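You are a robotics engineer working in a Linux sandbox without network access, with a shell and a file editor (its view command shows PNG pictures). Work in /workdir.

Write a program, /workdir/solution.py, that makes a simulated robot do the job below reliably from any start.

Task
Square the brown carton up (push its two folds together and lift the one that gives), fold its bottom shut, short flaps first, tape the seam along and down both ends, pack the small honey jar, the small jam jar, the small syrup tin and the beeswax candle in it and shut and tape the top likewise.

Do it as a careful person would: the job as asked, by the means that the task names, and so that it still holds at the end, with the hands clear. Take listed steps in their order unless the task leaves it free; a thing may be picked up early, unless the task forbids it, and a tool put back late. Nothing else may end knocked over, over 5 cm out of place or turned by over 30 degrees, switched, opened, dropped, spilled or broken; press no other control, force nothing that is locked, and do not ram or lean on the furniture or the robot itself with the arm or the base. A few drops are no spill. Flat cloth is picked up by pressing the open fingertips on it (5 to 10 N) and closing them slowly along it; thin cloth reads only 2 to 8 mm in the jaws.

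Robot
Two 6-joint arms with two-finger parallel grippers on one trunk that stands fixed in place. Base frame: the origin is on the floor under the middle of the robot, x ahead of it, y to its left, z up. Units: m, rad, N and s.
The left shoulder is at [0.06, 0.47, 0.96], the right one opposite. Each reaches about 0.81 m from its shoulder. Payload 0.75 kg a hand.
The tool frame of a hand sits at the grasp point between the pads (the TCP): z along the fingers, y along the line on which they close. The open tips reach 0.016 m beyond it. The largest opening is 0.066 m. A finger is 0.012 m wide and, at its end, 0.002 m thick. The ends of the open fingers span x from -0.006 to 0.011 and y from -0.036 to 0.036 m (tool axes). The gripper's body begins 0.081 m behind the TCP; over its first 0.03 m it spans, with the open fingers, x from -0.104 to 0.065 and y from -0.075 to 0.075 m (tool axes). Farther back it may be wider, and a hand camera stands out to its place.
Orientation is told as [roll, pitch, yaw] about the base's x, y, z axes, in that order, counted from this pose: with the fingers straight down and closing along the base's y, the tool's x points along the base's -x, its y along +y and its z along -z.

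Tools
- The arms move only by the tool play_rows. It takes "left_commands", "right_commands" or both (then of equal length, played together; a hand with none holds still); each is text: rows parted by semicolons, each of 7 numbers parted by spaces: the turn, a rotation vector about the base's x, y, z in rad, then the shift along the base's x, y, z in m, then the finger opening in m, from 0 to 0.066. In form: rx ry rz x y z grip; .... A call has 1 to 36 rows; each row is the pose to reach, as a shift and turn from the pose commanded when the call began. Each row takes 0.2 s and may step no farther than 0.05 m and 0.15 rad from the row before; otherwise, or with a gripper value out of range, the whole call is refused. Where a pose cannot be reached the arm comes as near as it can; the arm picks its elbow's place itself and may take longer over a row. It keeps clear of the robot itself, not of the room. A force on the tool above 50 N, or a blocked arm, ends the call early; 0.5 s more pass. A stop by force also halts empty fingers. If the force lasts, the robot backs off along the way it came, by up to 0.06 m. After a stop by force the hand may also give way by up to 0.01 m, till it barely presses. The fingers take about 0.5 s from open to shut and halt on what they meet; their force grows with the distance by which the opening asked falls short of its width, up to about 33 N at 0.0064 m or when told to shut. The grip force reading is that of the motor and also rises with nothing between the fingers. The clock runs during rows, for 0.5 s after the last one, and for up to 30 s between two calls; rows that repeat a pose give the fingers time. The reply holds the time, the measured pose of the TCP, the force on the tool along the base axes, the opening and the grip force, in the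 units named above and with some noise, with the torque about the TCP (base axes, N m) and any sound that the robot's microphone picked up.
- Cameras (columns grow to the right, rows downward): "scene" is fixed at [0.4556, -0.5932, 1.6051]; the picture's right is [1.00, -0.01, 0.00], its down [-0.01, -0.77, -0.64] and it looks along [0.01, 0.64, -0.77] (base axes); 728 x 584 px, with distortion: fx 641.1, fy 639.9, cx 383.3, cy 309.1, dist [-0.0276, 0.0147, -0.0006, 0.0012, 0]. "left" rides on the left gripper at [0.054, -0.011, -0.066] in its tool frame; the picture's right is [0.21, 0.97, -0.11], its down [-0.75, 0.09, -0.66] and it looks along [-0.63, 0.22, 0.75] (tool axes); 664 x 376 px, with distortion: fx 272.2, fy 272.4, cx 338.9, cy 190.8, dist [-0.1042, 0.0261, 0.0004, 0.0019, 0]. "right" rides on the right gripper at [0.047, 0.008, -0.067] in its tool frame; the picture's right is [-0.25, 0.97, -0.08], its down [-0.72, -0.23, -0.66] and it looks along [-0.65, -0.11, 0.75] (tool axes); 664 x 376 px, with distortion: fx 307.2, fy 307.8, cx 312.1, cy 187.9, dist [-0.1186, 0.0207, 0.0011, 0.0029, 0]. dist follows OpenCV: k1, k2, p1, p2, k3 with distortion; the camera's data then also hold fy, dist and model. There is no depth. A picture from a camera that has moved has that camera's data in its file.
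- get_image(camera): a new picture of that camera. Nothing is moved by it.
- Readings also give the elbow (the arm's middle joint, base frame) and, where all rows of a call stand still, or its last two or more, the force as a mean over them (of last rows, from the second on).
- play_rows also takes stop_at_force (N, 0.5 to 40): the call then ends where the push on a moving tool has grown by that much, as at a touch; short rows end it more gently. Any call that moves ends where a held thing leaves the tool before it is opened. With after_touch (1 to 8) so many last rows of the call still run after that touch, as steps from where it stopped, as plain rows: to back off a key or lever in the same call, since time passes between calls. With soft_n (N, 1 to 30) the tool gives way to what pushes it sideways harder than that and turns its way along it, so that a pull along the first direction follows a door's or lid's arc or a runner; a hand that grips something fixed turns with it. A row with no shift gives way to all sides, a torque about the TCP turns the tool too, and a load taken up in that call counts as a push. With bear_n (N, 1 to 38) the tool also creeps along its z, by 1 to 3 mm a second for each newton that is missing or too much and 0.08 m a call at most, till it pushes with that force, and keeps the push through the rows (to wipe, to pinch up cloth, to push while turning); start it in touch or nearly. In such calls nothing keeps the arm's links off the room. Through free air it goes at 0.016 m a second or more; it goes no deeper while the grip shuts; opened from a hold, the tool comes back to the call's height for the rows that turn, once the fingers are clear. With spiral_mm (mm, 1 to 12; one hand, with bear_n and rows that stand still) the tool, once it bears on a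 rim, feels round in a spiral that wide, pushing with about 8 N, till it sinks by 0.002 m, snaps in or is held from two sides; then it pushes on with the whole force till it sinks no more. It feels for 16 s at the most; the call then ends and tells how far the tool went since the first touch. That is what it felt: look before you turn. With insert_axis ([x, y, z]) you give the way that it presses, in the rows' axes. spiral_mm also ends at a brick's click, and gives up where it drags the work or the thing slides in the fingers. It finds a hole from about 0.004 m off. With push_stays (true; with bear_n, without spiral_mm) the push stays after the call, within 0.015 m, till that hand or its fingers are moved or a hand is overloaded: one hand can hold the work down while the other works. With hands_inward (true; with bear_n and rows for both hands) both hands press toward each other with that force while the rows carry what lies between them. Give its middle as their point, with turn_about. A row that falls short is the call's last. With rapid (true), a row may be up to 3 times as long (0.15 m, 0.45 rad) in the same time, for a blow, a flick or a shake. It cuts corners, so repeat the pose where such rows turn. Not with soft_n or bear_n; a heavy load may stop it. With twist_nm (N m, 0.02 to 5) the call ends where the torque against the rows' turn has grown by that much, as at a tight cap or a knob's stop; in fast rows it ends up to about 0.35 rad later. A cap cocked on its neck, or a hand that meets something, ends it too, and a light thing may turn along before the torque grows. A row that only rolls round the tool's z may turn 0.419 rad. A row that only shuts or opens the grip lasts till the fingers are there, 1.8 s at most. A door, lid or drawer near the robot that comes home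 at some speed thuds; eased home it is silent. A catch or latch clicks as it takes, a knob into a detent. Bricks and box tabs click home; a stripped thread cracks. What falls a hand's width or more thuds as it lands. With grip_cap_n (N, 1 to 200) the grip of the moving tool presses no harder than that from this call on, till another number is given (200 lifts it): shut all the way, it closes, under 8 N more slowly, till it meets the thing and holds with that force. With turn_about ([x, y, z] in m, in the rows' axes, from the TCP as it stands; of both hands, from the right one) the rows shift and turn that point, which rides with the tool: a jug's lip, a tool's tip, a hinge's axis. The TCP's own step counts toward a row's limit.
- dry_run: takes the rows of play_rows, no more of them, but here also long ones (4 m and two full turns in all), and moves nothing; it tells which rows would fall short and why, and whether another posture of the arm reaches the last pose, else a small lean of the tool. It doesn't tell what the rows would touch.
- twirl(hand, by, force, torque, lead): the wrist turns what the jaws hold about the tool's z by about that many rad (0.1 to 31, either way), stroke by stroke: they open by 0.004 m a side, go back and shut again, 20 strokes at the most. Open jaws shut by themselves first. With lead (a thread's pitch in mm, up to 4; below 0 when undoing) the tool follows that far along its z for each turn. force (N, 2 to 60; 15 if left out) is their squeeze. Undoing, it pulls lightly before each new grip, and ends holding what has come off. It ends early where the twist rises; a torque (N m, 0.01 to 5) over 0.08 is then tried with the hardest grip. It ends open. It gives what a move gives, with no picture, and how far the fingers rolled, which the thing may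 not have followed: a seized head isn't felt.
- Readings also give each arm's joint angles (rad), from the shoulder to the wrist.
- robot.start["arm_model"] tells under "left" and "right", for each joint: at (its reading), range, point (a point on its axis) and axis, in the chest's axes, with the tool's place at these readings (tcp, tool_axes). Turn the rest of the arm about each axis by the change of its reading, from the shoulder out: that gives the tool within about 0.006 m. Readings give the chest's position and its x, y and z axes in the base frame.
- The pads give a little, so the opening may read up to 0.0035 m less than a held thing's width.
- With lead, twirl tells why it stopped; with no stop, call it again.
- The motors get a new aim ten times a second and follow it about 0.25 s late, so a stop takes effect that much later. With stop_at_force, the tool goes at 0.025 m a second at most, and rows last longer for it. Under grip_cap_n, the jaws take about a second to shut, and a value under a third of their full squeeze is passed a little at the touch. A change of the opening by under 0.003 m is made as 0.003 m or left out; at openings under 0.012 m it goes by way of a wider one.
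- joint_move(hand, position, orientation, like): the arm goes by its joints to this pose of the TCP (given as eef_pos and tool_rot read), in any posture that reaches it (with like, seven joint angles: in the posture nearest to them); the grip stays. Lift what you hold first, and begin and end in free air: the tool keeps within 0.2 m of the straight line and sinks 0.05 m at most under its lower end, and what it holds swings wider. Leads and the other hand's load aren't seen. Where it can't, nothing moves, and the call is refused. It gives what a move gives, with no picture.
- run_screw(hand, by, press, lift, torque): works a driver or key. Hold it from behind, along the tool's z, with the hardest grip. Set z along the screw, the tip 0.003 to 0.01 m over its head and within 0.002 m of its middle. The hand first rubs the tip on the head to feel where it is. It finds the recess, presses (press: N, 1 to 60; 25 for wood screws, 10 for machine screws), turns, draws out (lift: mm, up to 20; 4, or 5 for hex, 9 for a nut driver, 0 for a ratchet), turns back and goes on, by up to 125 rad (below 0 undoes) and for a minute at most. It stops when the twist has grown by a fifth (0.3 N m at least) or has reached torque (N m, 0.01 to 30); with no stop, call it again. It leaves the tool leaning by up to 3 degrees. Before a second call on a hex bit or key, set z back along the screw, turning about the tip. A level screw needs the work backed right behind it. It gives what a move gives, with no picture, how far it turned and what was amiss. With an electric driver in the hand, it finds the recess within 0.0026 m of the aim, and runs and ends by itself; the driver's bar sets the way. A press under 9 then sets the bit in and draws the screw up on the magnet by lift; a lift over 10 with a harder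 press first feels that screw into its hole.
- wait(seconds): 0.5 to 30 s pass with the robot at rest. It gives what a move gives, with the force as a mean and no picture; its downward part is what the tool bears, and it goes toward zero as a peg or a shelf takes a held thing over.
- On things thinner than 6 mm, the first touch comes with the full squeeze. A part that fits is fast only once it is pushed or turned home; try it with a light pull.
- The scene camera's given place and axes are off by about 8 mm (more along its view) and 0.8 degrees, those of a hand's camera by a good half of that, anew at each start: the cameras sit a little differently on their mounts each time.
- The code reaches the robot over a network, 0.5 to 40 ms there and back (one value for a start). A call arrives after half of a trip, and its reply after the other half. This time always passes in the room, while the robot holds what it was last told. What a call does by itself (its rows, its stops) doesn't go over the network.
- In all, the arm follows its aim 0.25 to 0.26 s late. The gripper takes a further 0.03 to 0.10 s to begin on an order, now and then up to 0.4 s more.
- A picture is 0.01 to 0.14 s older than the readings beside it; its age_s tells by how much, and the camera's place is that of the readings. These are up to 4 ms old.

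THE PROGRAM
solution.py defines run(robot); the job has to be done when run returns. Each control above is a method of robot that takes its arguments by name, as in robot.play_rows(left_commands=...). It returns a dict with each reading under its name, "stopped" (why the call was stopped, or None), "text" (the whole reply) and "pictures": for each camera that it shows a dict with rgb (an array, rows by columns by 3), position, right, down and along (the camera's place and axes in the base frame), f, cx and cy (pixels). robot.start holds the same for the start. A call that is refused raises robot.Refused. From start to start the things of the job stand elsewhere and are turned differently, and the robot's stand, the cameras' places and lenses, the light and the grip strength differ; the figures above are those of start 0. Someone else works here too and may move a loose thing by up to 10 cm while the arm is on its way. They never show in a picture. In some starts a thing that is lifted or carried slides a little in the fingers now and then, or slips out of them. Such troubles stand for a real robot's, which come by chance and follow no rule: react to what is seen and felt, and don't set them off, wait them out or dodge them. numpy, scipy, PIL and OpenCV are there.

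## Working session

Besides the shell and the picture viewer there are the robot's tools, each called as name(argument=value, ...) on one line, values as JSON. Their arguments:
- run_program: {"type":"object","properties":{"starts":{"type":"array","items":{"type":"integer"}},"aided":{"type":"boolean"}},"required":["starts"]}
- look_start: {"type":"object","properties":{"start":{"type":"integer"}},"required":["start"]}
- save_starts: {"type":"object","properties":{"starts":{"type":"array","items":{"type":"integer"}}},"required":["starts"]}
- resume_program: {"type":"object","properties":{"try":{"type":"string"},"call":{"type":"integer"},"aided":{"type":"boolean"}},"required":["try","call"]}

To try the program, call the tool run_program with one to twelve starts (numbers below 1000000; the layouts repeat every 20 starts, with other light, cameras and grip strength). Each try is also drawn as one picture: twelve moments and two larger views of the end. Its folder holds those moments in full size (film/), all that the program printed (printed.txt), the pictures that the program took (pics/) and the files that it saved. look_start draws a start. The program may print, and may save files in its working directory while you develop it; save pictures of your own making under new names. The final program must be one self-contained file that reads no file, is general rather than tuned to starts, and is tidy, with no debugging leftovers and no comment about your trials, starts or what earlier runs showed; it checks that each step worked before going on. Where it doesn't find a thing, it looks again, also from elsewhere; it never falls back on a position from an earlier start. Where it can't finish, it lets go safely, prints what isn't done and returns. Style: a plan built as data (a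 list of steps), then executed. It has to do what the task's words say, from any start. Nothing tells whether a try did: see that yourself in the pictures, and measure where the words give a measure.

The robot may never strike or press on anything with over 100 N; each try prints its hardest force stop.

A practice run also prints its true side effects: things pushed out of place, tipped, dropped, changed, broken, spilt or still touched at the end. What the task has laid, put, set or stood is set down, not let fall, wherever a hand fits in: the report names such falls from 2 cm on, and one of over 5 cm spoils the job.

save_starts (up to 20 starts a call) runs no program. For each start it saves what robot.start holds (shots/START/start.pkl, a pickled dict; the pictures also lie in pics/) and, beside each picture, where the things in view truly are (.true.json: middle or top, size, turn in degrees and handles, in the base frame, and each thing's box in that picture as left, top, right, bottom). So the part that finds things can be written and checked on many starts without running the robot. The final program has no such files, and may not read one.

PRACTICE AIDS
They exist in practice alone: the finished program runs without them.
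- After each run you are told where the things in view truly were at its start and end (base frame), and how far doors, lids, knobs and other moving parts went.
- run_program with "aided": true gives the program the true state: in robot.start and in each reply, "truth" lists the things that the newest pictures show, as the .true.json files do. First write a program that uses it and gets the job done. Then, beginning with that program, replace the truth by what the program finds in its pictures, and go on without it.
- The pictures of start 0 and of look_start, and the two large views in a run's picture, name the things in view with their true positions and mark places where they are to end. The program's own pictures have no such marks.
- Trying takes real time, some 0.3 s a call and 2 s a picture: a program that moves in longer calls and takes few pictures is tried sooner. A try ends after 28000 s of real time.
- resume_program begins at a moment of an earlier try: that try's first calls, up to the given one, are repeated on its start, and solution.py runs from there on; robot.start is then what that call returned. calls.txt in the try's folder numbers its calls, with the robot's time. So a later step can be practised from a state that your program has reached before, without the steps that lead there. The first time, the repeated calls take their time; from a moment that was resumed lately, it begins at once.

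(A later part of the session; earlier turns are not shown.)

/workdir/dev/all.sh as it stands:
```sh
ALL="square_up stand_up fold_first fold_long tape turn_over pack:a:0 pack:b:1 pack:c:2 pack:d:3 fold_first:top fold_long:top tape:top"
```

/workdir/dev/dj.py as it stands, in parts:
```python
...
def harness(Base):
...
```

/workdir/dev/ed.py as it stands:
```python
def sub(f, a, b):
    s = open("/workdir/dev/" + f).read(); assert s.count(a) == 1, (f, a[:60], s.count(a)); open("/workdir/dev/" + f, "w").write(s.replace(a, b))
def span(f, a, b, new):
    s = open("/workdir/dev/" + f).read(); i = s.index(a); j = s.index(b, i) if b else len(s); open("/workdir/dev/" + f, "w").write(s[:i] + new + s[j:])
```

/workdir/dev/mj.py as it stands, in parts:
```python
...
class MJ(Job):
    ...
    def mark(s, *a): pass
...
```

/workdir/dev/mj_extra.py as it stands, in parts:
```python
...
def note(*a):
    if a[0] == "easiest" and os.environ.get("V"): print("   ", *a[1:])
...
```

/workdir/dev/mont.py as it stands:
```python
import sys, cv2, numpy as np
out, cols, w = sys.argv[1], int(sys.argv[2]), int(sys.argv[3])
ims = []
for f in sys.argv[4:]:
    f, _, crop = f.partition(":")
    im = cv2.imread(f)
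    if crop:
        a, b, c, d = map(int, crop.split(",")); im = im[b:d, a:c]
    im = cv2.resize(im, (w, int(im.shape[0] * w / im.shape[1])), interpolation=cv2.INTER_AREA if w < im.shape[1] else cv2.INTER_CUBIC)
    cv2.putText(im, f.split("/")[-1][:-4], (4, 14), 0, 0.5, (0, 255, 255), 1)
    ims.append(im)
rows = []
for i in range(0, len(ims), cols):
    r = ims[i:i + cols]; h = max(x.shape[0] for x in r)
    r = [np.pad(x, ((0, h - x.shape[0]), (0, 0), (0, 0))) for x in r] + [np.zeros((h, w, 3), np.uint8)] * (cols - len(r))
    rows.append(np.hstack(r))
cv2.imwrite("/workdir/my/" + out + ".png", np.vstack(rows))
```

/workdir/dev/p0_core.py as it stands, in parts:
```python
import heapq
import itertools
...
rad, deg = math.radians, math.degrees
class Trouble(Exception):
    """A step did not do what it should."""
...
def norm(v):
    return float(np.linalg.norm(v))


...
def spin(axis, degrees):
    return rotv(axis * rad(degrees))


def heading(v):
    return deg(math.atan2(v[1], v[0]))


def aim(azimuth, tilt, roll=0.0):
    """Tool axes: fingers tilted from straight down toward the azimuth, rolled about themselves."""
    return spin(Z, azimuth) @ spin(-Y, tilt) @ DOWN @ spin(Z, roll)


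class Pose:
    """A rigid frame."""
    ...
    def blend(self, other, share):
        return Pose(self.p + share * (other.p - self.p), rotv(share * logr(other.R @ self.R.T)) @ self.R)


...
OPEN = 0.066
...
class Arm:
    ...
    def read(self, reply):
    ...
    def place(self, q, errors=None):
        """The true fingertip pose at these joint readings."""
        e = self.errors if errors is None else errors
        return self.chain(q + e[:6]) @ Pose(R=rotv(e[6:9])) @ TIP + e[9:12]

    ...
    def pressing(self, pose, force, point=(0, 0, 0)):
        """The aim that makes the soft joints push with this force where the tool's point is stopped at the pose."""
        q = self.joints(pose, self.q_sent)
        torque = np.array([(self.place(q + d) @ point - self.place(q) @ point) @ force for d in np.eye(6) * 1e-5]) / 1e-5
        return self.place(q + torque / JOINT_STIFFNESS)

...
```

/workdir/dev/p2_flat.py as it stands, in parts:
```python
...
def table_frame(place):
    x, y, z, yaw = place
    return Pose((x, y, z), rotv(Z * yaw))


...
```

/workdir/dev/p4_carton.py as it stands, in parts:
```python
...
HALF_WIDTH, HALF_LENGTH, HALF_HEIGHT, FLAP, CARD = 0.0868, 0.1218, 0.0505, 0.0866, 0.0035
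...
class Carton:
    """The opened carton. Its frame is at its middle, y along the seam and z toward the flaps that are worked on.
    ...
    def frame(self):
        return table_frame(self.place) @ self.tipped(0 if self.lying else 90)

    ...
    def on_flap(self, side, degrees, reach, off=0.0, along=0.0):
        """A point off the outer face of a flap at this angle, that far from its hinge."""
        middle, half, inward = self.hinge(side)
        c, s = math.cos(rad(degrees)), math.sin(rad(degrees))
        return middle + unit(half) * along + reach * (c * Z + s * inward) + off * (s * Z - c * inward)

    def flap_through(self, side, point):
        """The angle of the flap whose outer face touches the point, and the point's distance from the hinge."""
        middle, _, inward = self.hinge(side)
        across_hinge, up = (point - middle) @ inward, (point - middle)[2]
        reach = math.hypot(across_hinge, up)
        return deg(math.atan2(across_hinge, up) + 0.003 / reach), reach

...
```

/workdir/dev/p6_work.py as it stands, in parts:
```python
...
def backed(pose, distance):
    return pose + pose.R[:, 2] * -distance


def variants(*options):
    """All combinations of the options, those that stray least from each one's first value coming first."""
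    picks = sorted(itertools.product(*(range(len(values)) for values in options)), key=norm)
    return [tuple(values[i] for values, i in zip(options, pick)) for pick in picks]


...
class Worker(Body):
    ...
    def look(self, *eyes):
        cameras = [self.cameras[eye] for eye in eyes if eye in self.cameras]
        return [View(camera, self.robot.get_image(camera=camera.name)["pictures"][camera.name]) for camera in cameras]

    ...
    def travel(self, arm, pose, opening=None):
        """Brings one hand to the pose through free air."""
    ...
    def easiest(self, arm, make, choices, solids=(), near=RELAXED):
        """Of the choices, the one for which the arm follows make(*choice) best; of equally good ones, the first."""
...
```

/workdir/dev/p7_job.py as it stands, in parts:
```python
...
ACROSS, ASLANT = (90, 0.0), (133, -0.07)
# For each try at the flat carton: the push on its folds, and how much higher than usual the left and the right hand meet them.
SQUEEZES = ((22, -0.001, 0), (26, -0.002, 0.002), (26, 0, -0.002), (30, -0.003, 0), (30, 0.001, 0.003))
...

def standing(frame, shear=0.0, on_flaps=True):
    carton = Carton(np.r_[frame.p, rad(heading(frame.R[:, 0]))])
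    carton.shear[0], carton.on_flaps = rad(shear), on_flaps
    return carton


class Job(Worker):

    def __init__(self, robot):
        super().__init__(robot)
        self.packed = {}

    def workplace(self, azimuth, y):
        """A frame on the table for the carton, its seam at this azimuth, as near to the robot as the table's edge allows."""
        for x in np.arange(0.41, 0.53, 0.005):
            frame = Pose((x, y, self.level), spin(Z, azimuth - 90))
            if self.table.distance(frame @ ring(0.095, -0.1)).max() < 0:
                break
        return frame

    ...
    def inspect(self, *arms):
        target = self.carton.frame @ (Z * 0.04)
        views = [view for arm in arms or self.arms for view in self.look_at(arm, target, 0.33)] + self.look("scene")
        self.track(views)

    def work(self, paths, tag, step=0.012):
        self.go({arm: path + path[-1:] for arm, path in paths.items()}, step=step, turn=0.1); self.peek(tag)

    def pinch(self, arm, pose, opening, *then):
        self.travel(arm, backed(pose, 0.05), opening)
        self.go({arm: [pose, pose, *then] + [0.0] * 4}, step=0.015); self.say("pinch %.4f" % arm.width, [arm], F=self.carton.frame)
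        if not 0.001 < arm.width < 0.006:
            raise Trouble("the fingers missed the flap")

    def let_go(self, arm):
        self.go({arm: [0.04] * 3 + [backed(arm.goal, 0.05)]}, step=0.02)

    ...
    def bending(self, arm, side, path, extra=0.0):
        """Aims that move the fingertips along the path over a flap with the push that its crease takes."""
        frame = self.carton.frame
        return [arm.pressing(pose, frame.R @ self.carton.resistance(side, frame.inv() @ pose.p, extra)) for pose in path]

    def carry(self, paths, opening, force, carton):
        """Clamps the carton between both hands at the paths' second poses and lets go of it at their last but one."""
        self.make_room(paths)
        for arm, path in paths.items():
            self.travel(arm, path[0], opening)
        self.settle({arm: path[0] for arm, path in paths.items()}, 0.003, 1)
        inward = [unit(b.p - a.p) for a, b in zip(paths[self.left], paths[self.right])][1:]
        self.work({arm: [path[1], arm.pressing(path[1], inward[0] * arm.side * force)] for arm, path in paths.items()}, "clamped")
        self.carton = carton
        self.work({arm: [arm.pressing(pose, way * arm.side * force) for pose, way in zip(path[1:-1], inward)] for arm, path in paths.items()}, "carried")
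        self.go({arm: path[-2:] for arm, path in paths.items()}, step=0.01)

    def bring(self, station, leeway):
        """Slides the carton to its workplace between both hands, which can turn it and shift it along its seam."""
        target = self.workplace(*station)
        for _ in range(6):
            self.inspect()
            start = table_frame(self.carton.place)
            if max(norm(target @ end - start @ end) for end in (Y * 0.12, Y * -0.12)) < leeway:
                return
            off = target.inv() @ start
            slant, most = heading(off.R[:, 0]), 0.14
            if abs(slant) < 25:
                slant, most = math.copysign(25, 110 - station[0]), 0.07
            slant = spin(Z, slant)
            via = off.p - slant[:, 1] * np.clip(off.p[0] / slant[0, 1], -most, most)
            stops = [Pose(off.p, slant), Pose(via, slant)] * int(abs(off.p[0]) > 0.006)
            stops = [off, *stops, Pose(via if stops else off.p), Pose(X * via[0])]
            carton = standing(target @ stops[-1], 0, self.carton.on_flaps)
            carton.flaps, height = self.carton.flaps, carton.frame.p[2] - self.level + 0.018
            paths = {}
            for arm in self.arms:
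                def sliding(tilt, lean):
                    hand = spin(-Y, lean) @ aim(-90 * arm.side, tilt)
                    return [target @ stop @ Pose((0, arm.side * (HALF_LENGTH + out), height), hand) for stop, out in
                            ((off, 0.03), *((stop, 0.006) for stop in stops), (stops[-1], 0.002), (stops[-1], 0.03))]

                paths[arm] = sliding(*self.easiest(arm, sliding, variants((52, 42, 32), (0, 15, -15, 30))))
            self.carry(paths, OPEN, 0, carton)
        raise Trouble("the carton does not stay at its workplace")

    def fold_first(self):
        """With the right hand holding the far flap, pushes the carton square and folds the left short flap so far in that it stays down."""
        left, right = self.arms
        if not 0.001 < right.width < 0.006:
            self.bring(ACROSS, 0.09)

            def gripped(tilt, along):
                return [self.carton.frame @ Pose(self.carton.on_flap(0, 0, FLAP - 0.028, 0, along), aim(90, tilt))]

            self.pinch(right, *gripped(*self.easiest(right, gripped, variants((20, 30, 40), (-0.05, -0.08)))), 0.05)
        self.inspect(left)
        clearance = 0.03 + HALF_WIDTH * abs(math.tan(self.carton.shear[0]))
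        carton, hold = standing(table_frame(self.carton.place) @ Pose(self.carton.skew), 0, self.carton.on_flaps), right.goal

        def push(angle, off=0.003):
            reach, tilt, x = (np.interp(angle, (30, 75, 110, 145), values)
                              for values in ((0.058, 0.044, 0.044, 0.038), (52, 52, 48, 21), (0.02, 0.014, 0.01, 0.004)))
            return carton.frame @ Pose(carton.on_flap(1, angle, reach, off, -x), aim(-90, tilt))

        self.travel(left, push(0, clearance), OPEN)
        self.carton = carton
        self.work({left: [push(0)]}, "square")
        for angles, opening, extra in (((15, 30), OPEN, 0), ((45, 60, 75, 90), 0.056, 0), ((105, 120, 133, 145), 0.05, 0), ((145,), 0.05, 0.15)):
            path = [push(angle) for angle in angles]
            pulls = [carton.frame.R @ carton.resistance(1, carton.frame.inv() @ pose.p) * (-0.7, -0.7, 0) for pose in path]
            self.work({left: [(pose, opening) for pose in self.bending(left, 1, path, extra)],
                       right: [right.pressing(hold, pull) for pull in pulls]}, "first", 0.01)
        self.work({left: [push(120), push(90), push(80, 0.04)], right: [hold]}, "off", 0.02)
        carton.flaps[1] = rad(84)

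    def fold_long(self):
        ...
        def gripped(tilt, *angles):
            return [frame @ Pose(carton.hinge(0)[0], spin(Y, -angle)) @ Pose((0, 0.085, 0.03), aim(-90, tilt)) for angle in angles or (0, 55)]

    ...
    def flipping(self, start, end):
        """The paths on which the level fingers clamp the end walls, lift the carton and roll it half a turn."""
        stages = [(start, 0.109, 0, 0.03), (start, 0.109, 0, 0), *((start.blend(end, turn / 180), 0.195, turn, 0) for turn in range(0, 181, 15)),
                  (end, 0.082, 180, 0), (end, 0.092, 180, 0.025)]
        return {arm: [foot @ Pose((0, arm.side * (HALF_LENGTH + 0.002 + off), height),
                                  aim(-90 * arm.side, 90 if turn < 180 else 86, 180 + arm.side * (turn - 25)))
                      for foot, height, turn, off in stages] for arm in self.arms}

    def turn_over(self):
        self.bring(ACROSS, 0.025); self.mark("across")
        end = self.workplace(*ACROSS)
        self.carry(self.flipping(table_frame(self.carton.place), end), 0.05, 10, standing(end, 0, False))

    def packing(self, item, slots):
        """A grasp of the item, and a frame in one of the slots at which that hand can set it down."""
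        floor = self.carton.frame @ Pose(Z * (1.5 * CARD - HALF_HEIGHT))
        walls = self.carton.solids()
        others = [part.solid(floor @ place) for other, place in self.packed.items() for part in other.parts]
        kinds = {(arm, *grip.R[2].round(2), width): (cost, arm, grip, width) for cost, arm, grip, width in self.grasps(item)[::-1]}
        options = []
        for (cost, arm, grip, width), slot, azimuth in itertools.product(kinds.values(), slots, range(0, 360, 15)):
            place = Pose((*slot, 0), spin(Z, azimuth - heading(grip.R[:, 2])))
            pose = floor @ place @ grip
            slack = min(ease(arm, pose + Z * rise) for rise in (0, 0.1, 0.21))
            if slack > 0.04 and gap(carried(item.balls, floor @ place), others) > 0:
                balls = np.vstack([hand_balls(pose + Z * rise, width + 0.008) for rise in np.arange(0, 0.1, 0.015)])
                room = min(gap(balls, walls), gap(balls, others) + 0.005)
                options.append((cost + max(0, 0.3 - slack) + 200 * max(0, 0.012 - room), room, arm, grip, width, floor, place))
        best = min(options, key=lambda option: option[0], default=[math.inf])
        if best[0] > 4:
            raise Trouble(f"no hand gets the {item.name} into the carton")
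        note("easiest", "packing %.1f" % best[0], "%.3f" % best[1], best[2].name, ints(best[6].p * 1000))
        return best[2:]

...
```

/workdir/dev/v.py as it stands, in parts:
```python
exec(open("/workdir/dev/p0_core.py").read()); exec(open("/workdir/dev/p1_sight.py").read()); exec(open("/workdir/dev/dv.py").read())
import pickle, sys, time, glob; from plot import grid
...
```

```bash
cd /workdir/dev; cat > /tmp/e.py <<'E'
from ed import *
f="p7_job.py"
span(f,"    def bring(self","    def fold_first",'''    def drag(self, target):
        """Draws the carton over the table to the target frame by an end of its near flap."""
        carton, start = self.carton, self.carton.frame
        for arm in sorted(self.arms, key=lambda arm: norm(arm.shoulder - start.p)):
            def dragging(tilt):
                grip = carton.end_grip(2, deg(carton.flaps[2]), arm.side, tilt)
                path = [start.blend(target, i / 5) @ grip for i in range(6)]
                return [backed(path[0], 0.05), *path, backed(path[-1], 0.05)]

            with contextlib.suppress(Trouble):
                _, *path, _ = dragging(*self.easiest(arm, dragging, variants((41, 33, 25, 17))))
                break
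        else:
            raise Trouble("no hand can draw the carton to its workplace")
        self.pinch(arm, path[0], 0.036)
        carton.place = np.r_[target.p[:2], self.level, rad(heading(target.R[:, 0]))]
        self.work({arm: path}, "dragged", 0.01)
        self.let_go(arm)

    def bring(self, station, leeway):
        """Makes sure that the carton stands near enough to a workplace."""
        target = standing(self.workplace(*station), 0, self.carton.on_flaps).frame
        for _ in range(3):
            self.inspect()
            if max(norm(target @ end - self.carton.frame @ end) for end in (Y * 0.12, Y * -0.12)) < leeway:
                return
            self.drag(target)
        raise Trouble("the carton does not stay at its workplace")

''')
sub(f,"frame @ Pose(carton.hinge(0)[0], spin(Y, -angle)) @ Pose((0, 0.085, 0.03), aim(-90, tilt)) for","frame @ carton.end_grip(0, angle, 1, tilt) for")
i=open(f).read(); a=i.index("    def carry("); b=i.index("    def drag("); carry=i[a:b]; open(f,"w").write(i[:a]+i[b:])
span(f,"    def turn_over","    def packing",carry+'''    def turn_over(self):
        """Swivels the carton between the hands till both can clamp it, and rolls it onto its taped bottom."""
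        self.inspect()
        if heading(self.carton.frame.R[:, 1]) > 100:
            start, paths = self.carton.frame, {}
            for arm in self.arms:
                def swivelling(tilt, lean):
                    hand = spin(-Y, lean) @ aim(-90 * arm.side, tilt)
                    return [start.blend(Pose(start.p), share) @ Pose((0, arm.side * (HALF_LENGTH + out), 0.018), hand)
                            for share, out in ((0, 0.03), *((i / 4, 0.006) for i in range(5)), (1, 0.03))]

                paths[arm] = swivelling(*self.easiest(arm, swivelling, variants((52, 42, 32), (0, 15, -15, 30))))
            self.carry(paths, OPEN, 0, standing(Pose(self.carton.place[:3]), flaps=SHUT))
            self.inspect(); self.mark("across")
        end = self.workplace(*ACROSS)
        self.carry(self.flipping(table_frame(self.carton.place), end), 0.05, 10, standing(end, 0, False))

''')
span(f,"def standing(","class Job",'''def standing(frame, shear=0.0, on_flaps=True, flaps=(0, 0, 0, 0)):
    carton = Carton(np.r_[frame.p, rad(heading(frame.R[:, 0]))])
    carton.shear[0], carton.on_flaps, carton.flaps = rad(shear), on_flaps, np.radians(flaps)
    return carton


''')
sub(f,"# For each try at the flat","SHUT = (90, 90, 90, 90)\n# For each try at the flat")
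sub("p0_core.py","import heapq","import contextlib\nimport heapq")
sub("p4_carton.py","    def flap_through",'''    def end_grip(self, side, degrees, end, tilt):
        """The fingertips' pose that pinches a long flap at this angle near its left (1) or right (-1) end."""
        hinge = Pose(self.hinge(side)[0], spin(Y, degrees * (side - 1)))
        return hinge @ Pose((0, 0.082 * end, 0.03), aim(-90 * end, tilt))

    def flap_through''')
E
PYTHONPATH=. python3 /tmp/e.py; ./m3
```

```text
0: 11l 11l 4r 4r 9l 9l 5r 5r; 1: 11r 11r 3l 3l 9l 9l 5r 5r; 2: 11l 11l 4r 4r 9l 9l 5r 5r; 3: 11r 11r 3l 3l 9l 9l 5r 5r; 4: 11r 11r 3l 3l 9l 9l 5r 5r; 5: 11r 11r 3l 3l 9l 9l 5r 5r; 6: 11r 11r 4r 4r 9l 9l 7l 7l; 7: 11l 11l 3l 3l 9r 9r 4r 4r; 8: 11r 11r 3l 3l 9l 9l 5r 5r; 9: 11l 11l 3l 3l 9r 9r 4r 4r; 10: 11r 11r 3l 3l 9l 9l 5r 5r; 11: 11r 11r 4r 4r 9l 9l 5l 5l; 12: 11l 11l 4r 4r 9r 9r 5l; 13: 11r 11r 4r 4r 9l 9l 5l 5l; 14: 11l 11l 4r 4r 9l 9l 5r 5r; 15: 11r 11r 3l 3l 9r 9r 5l 5l; 16: 11r 11r 4r 4r 9l 9l 7l 7l; 17: 11l 11l 4r 4r 9r 9r 5l 5l; 18: 11l 11l 4r 4r 9r 9r 5l 5l; 19: 11l 11l 3l 3l 7r 7r 5r 5r; 
```

```bash
cd /workdir/dev; . ./all.sh; ./mkd survey $ALL
```

```text
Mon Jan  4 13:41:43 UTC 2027
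```

resume_program(try="070_start27", call=122, aided=true)

```text
start 27: the program ran to its end; ended at 262 s after 40 calls; force stops 1, the hardest at 50 N; side effects: gift carton back bottom is still touched; picture: runs/077_start27/film.png
truly, at the start (base frame, m): small honey jar middle [0.351, 0.247, 0.775], turned -174.0 degrees; brown carton inside top [0.392, 0.017, 0.829], turned -102.0 degrees; small jam jar middle [0.483, 0.26, 0.772], turned 170.0 degrees; small syrup tin middle [0.303, -0.389, 0.776], turned 125.0 degrees; beeswax candle middle [0.565, -0.293, 0.77], turned 32.0 degrees; brown carton left bottom flap middle [0.354, 0.061, 0.75], turned to 0.0 degrees (shut 90.0, open 0.0); brown carton front bottom flap middle [0.343, 0.027, 0.743], turned to 0.0 degrees (shut 90.0, open 0.0); brown carton left wall middle [0.442, 0.042, 0.75], turned to 2.0 degrees (shut 90.0, open 0.0); brown carton back bottom flap middle [0.308, -0.139, 0.752], turned to 0.0 degrees (shut 90.0, open 0.0); brown carton right bottom flap middle [0.305, -0.174, 0.746], turned to -0.0 degrees (shut 90.0, open 0.0); brown carton left top flap middle [0.53, 0.024, 0.75], turned to 0.0 degrees (shut 90.0, open 0.0); brown carton back wall middle [0.4, -0.158, 0.752], turned to 178.0 degrees (shut 90.0, open 0.0); brown carton front top flap middle [0.527, -0.011, 0.743], turned to 0.0 degrees (shut 90.0, open 0.0); brown carton right wall middle [0.393, -0.193, 0.746], turned to 2.0 degrees (shut 90.0, open 0.0); brown carton back top flap middle [0.492, -0.178, 0.752], turned to 0.0 degrees (shut 90.0, open 0.0); brown carton right top flap middle [0.481, -0.211, 0.746], turned to -0.0 degrees (shut 90.0, open 0.0)
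truly, at the end (base frame, m): brown carton middle [0.369, -0.124, 0.877], turned -45.0 degrees; small honey jar middle [0.298, 0.271, 0.775], turned -174.0 degrees; brown carton inside top [0.431, -0.063, 0.922], turned -45.0 degrees; small jam jar middle [0.415, 0.287, 0.772], turned 170.0 degrees; small syrup tin middle [0.303, -0.389, 0.776], turned 125.0 degrees; beeswax candle middle [0.565, -0.293, 0.77], turned 32.0 degrees; brown carton back bottom flap middle [0.479, -0.006, 0.969], turned to 16.9 degrees (shut 90.0, open 0.0); brown carton front bottom flap middle [0.369, -0.124, 0.971], turned to 0.3 degrees (shut 90.0, open 0.0); brown carton back wall middle [0.488, 0.002, 0.877], turned to 87.9 degrees (shut 90.0, open 0.0); brown carton left bottom flap middle [0.375, -0.003, 0.925], turned to 88.2 degrees (shut 90.0, open 0.0); brown carton right bottom flap middle [0.484, -0.119, 0.936], turned to 74.6 degrees (shut 90.0, open 0.0); brown carton front top flap middle [0.371, -0.123, 0.784], turned to 2.4 degrees (shut 90.0, open 0.0); brown carton left wall middle [0.343, 0.026, 0.877], turned to 92.1 degrees (shut 90.0, open 0.0); brown carton right wall middle [0.514, -0.147, 0.877], turned to 92.1 degrees (shut 90.0, open 0.0); brown carton back top flap middle [0.489, 0.003, 0.784], turned to -1.0 degrees (shut 90.0, open 0.0); brown carton left top flap middle [0.344, 0.026, 0.787], turned to 0.1 degrees (shut 90.0, open 0.0)
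truly, parts that move: brown carton left bottom flap turns from 90 (shut) to 0 (open) degrees: 0 at the start, 0 to 102.3 on the way, 88.2 at the end; brown carton front bottom flap turns from 90 (shut) to 0 (open) degrees: 0 at the start, -1.6 to 0.3 on the way, 0.3 at the end; brown carton left wall turns from 90 (shut) to 0 (open) degrees: 2 at the start, 2 to 92.3 on the way, 92.1 at the end; brown carton back bottom flap turns from 90 (shut) to 0 (open) degrees: 0 at the start, -0.7 to 42.1 on the way, 16.9 at the end; brown carton right bottom flap turns from 90 (shut) to 0 (open) degrees: -0 at the start, -0 to 83.7 on the way, 74.6 at the end; brown carton left top flap turns from 90 (shut) to 0 (open) degrees: 0 at the start, 0 to 0.1 on the way, 0.1 at the end; brown carton back wall turns from 90 (shut) to 0 (open) degrees: 178 at the start, 87.6 to 178 on the way, 87.9 at the end; brown carton front top flap turns from 90 (shut) to 0 (open) degrees: 0 at the start, -7.1 to 3.3 on the way, 2.4 at the end
resumed 070_start27 fold_first 0.0003
TROUBLE fold_long the move was stopped (stopped in row 10 (left hand): the force on the tool passed its limit at 50 N (the readings are from after the stop); the commanded pose is now the measured one) [1565, 1423, 1059]
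```

```bash
cd /workdir/dev; ./nt 77 -
```

```text
== 077_start27
guess (1,-8,0) yaw0 sh0/-3 fl(0,84,0,0)/(0,96,0,0) dz-2
pinch 0.0024 R(-86,-77,83) e(1,1,3) F(3,1,8) ft=2 lb=77 lw=92 rb=73
dragged L(36,183,189) e(-1,-1,-1) F(-1,-12,4) R(-87,-79,82) e(0,-1,2) F(-10,4,0) kt=3 lb=77 lw=92 rb=73 | (0,34,0) yaw1 sh-3/2
guess (1,43,0) yaw-8 sh-3/-2 fl(0,96,0,0)/(0,77,0,40) dz-2
pinch 0.0024 R(-88,-79,80) e(-2,0,-1) F(8,-6,0) lb=77 lw=88 rb=42
dragged L(31,176,191) e(0,-2,1) F(3,11,-5) R(-87,-81,80) e(-1,-2,-1) F(11,-6,2) lb=77 lw=88 rb=41 | (1,-1,0) yaw0 sh-2/-2
guess (-14,-2,0) yaw-1 sh-2/-2 fl(0,77,0,40)/(0,77,-2,40) dz-2
MARK aslant call 24 t=225.0
pinch 0.0024 L(88,77,82) e(1,-1,2) F(0,10,0) lb=77 lw=87 rb=40
short held L(92,77,82) e(5,-2,2) F(3,10,1) R(13,-75,61) e(5,-6,24) F(4,-5,23) kt=3 lb=77 lw=88 rb=76 | (-4,0,0) yaw0 sh-2/-3
far 20 L(88,78,82) e(12,0,3) F(10,12,3) R(12,-74,59) e(4,-6,21) F(-1,-3,20) kb=12 kt=3 lb=77 lw=90 rb=79 | (-6,1,0) yaw1 sh-2/-0
left held L(78,77,82) e(1,-2,3) F(2,7,3) R(1,50,36) e(0,2,0) F(3,1,6) kb=14 ft=3 lb=101 lw=90 rb=79 | (4,2,0) yaw2 sh-2/0
far 40 L(68,77,81) e(0,-1,8) F(6,13,6) R(1,48,36) e(0,0,0) F(0,-1,10) kb=30 ft=2 lb=102 lw=92 rb=81 | (5,4,0) yaw2 sh-2/2
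far 55 L(70,76,81) e(7,-2,14) F(7,9,10) R(-94,-2,35) e(-3,-2,0) F(-15,-1,0) kb=42 ft=-7 lb=102 lw=92 rb=84 | (-5,6,0) yaw1 sh-2/3
let go L(73,150,95) e(1,2,-2) F(-3,-10,-2) R(-92,-2,35) e(-2,-2,0) F(-8,-1,0) kb=16 lb=88 lw=92 rb=74
far 45 L(79,-7,108) e(39,-5,16) F(16,4,15) R(-89,-2,36) e(-1,-1,0) F(-18,-1,3) kb=17 lb=88 lw=92 rb=74 | (-3,5,0) yaw0 sh-2/2
TEXT 40 stopped in row 10 (left hand): the force on the tool passed its limit at 50 N (the readings are from after the stop); the commanded pose is now the measured one
TROUBLE the move was stopped (stopped in row 10 (left hand): the force on the tool passed its limit at 50 N (the readings are from after the stop); the commanded pose is 
```

```bash
cd /workdir/dev; grep -h -A1 "rb=[6-9][0-9]\|rb=1[0-9][0-9]" ../runs/06[2-9]*/notes.txt | cut -c1-150 | head -24; grep -n "short" old/p7_planT.py | head
```

```text
bend L(86,89,99) e(-1,0,-1) F(1,-15,1) R(13,-80,29) e(0,4,2) F(3,2,6) lb=56 lw=89 rb=119
guess (3,9,0) yaw0 sh0/-2 fl(0,87,0,0)/(0,56,-1,119) dz-1
far 16 L(74,87,99) e(1,-1,1) F(1,-2,5) R(13,-81,27) e(0,3,0) F(-4,3,6) kb=8 lb=56 lw=87 rb=121
guess (6,10,0) yaw-1 sh0/-3 fl(0,87,0,0)/(8,56,-1,121) dz-1
far 48 L(48,84,103) e(-2,-4,19) F(4,11,13) R(13,-80,28) e(-1,4,1) F(-5,3,5) kb=8 lb=56 lw=87 rb=121
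guess (33,11,0) yaw-2 sh0/-2 fl(0,87,0,0)/(8,56,-1,121) dz-1
--
bend L(43,82,103) e(1,-4,20) F(4,12,12) R(-53,-33,107) e(2,-1,0) F(-9,0,-2) kb=9 lb=57 lw=87 rb=121
guess (36,13,0) yaw-2 sh0/-3 fl(48,87,0,87)/(9,57,0,121) dz-1
bend L(54,85,99) e(4,-3,15) F(3,8,11) R(-21,-35,75) e(8,-4,36) F(-10,-4,35) kb=9 kt=2 lb=58 lw=87 rb=121
guess (24,13,0) yaw-6 sh0/-3 fl(48,87,0,87)/(9,58,0,121) dz-3
--
at far L(80,-8,90) e(20,-38,-26) F(0,-6,9) R(-21,-34,71) e(9,-3,32) F(-9,-2,28) fb=7 lb=58 lw=92 rb=84
guess (25,5,0) yaw-6 sh0/2 fl(28,90,90,90)/(-1,58,7,84) dz-3
--
bend L(84,89,98) e(-2,0,-2) F(1,-12,-1) R(18,-77,42) e(1,3,5) F(2,1,8) lb=79 lw=88 rb=107
guess (5,-2,0) yaw0 sh0/-2 fl(0,87,0,0)/(0,79,0,107) dz-1
far 16 L(72,89,98) e(-1,1,-1) F(1,-2,2) R(18,-77,42) e(1,3,5) F(4,1,8) kb=13 lb=79 lw=88 rb=108
guess (5,-2,0) yaw-0 sh0/-2 fl(0,87,0,0)/(13,79,0,108) dz-1
far 48 L(51,87,94) e(1,-1,11) F(3,12,7) R(18,-77,41) e(1,3,4) F(2,1,7) kb=30 fb=-2 lb=80 lw=87 rb=109
guess (15,-1,0) yaw-0 sh0/-2 fl(0,87,0,0)/(30,81,-2,109) dz-1
--
bend L(56,87,86) e(12,-1,3) F(5,5,4) R(-57,-33,108) e(-2,-2,1) F(-14,-2,1) kb=42 fb=9 lb=85 lw=88 rb=88
guess (-20,15,0) yaw-14 sh0/-2 fl(48,87,0,87)/(42,85,9,88) dz-1
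136:        """With the right hand holding the far flap, folds the left short flap so far in that it stays down."""
165:        def short(turn, tilt, x):
186:        first, *path = short(*self.easiest(right, short, variants((0, -15, -30), (45, 55), (0.03, 0.015)), carton.solids()[4:7]))
```

```bash
cd /workdir/dev; cat > x.py <<'E'
def run(robot):
    j = harness(Job)(robot); left, right = j.arms; carton = j.carton; frame = carton.frame
    G = lambda a: frame @ carton.end_grip(0, a, 1, 41)
    def short(side, reach, *angles):
        hand = spin(X, 16) @ spin(-Y, 15) @ aim(-25, 0)
        return [frame @ Pose(carton.on_flap(side, angle, reach, 0.003) + X * 0.008, hand) for angle in angles]
    def log(): note("   ", *["%s=%.1f" % (k[:10], t["now"]) for k, t in sorted(j.robot.fresh.items()) if "now" in t and "top" not in k])
    j.pinch(left, G(0), 0.04)
    first, *holding = short(3, 0.055, 10, 40, 55, 70, 80, 88, 96)
    j.travel(right, first, 0.0)
    for p in j.bending(right, 3, holding): j.work({right: [p]}, "s")
    log(); j.look(left, right, "scene")
    j.work({left: [left.pressing(G(0), frame.R[:, 1] * 3)]}, "+y"); log()
    j.work({left: [G(-6)]}, "-6"); log()
    j.work({left: [G(6)]}, "+6"); log()
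E
./mkx x.py
```

```text
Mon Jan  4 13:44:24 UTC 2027
```

resume_program(try="077_start27", call=146, aided=true)

```text
start 27: the program ran to its end; ended at 243 s after 15 calls; force stops 0; side effects: gift carton back bottom is still touched; gift carton right bottom is still touched; picture: runs/078_start27/film.png
truly, at the start (base frame, m): small honey jar middle [0.351, 0.247, 0.775], turned -174.0 degrees; brown carton inside top [0.392, 0.017, 0.829], turned -102.0 degrees; small jam jar middle [0.483, 0.26, 0.772], turned 170.0 degrees; small syrup tin middle [0.303, -0.389, 0.776], turned 125.0 degrees; beeswax candle middle [0.565, -0.293, 0.77], turned 32.0 degrees; brown carton left bottom flap middle [0.354, 0.061, 0.75], turned to 0.0 degrees (shut 90.0, open 0.0); brown carton front bottom flap middle [0.343, 0.027, 0.743], turned to 0.0 degrees (shut 90.0, open 0.0); brown carton left wall middle [0.442, 0.042, 0.75], turned to 2.0 degrees (shut 90.0, open 0.0); brown carton back bottom flap middle [0.308, -0.139, 0.752], turned to 0.0 degrees (shut 90.0, open 0.0); brown carton right bottom flap middle [0.305, -0.174, 0.746], turned to -0.0 degrees (shut 90.0, open 0.0); brown carton left top flap middle [0.53, 0.024, 0.75], turned to 0.0 degrees (shut 90.0, open 0.0); brown carton back wall middle [0.4, -0.158, 0.752], turned to 178.0 degrees (shut 90.0, open 0.0); brown carton front top flap middle [0.527, -0.011, 0.743], turned to 0.0 degrees (shut 90.0, open 0.0); brown carton right wall middle [0.393, -0.193, 0.746], turned to 2.0 degrees (shut 90.0, open 0.0); brown carton back top flap middle [0.492, -0.178, 0.752], turned to 0.0 degrees (shut 90.0, open 0.0); brown carton right top flap middle [0.481, -0.211, 0.746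], turned to -0.0 degrees (shut 90.0, open 0.0)
truly, at the end (base frame, m): brown carton middle [0.36, -0.114, 0.877], turned -46.0 degrees; small honey jar middle [0.298, 0.271, 0.775], turned -174.0 degrees; brown carton inside top [0.422, -0.054, 0.922], turned -46.0 degrees; small jam jar middle [0.415, 0.287, 0.772], turned 170.0 degrees; small syrup tin middle [0.303, -0.389, 0.776], turned 125.0 degrees; beeswax candle middle [0.565, -0.293, 0.77], turned 32.0 degrees; brown carton right bottom flap middle [0.481, -0.112, 0.916], turned to 100.5 degrees (shut 90.0, open 0.0); brown carton right wall middle [0.51, -0.144, 0.877], turned to 87.7 degrees (shut 90.0, open 0.0); brown carton back bottom flap middle [0.487, -0.001, 0.971], turned to 5.0 degrees (shut 90.0, open 0.0); brown carton left bottom flap middle [0.368, 0.0, 0.934], turned to 77.0 degrees (shut 90.0, open 0.0); brown carton back wall middle [0.489, 0.002, 0.877], turned to 92.3 degrees (shut 90.0, open 0.0); brown carton front bottom flap middle [0.359, -0.115, 0.971], turned to -1.5 degrees (shut 90.0, open 0.0); brown carton left wall middle [0.34, 0.031, 0.877], turned to 87.7 degrees (shut 90.0, open 0.0); brown carton right top flap middle [0.509, -0.144, 0.787], turned to -0.1 degrees (shut 90.0, open 0.0); brown carton back top flap middle [0.489, 0.001, 0.784], turned to 0.3 degrees (shut 90.0, open 0.0); brown carton front top flap middle [0.361, -0.114, 0.784], turned to 0.7 degrees (shut 90.0, open 0.0)
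truly, parts that move: brown carton left bottom flap turns from 90 (shut) to 0 (open) degrees: 0 at the start, 0 to 95.7 on the way, 77 at the end; brown carton front bottom flap turns from 90 (shut) to 0 (open) degrees: 0 at the start, -1.5 to 0.3 on the way, -1.5 at the end; brown carton left wall turns from 90 (shut) to 0 (open) degrees: 2 at the start, 2 to 92.1 on the way, 87.7 at the end; brown carton back bottom flap turns from 90 (shut) to 0 (open) degrees: 0 at the start, -4.8 to 5 on the way, 5 at the end; brown carton right bottom flap turns from 90 (shut) to 0 (open) degrees: -0 at the start, -0 to 100.5 on the way, 100.5 at the end; brown carton left top flap turns from 90 (shut) to 0 (open) degrees: 0 at the start, 0 to 0.1 on the way, 0.1 at the end; brown carton back wall turns from 90 (shut) to 0 (open) degrees: 178 at the start, 87.9 to 178 on the way, 92.3 at the end; brown carton front top flap turns from 90 (shut) to 0 (open) degrees: 0 at the start, -1.3 to 1.7 on the way, 0.7 at the end
resumed 077_start27 aslant 0.0004
```

```bash
cd /workdir/dev; ./nt 78 -; python3 mont.py a 3 560 $(ls ../runs/078*/pics/*.png | tail -3)
```

```text
== 078_start27
pinch 0.0024 L(87,78,82) e(0,-1,2) F(0,10,0) lb=77 lw=87 rb=40
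s L(87,78,82) e(0,-1,2) F(0,9,1) R(9,-91,87) e(0,-2,-4) F(14,-4,3) lb=77 lw=87 rb=44 | (-1,0,0) yaw0 sh-2/-2
s L(87,78,82) e(0,-1,2) F(0,10,1) R(9,-82,77) e(0,-6,-2) F(14,-6,3) lb=77 lw=87 rb=58 | (0,-1,0) yaw0 sh-2/-3
s L(88,77,82) e(1,-1,2) F(1,11,1) R(9,-75,65) e(1,-6,2) F(9,-6,13) lb=77 lw=87 rb=72 | (-1,-1,0) yaw1 sh-2/-2
s L(89,77,82) e(2,-1,2) F(0,11,1) R(10,-75,64) e(2,-7,11) F(7,-6,15) kt=2 lb=77 lw=87 rb=74 | (-1,0,0) yaw0 sh-2/-2
s L(90,77,82) e(4,-1,2) F(2,10,0) R(12,-74,62) e(4,-7,17) F(4,-5,20) kt=2 lb=77 lw=87 rb=75 | (-2,0,0) yaw0 sh-2/-3
s L(88,77,82) e(2,-1,2) F(1,10,1) R(9,-72,41) e(1,-4,4) F(5,-2,6) lb=77 lw=88 rb=98 | (0,0,0) yaw1 sh-2/-2
    back botto=-0.6 back wall=92.3 front bott=-1.5 left botto=77.0 left wall=87.7 right bott=98.1 right wall=87.7
+y L(88,77,82) e(1,-3,4) F(0,-1,6) R(8,-72,40) e(0,-3,2) F(2,-3,7) lb=77 lw=88 rb=100 | (0,0,0) yaw1 sh-2/-2
    back botto=-0.4 back wall=92.3 front bott=-1.5 left botto=77.0 right bott=99.6 right wall=87.7
-6 L(90,77,82) e(0,-1,2) F(0,-3,10) R(8,-72,39) e(0,-3,2) F(2,-1,7) kb=-5 lb=77 lw=88 rb=100 | (0,0,0) yaw1 sh-2/-2
    back botto=-4.8 back wall=92.3 front bott=-1.5 left botto=77.0 right bott=100.1 right wall=87.7
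+6 L(84,78,82) e(1,0,2) F(3,11,0) R(8,-72,39) e(0,-3,2) F(2,-2,7) kb=5 lb=77 lw=88 rb=100 | (0,0,0) yaw1 sh-2/-1
    back botto=5.0 back wall=92.3 front bott=-1.5 left botto=77.0 right bott=100.5 right wall=87.7
```

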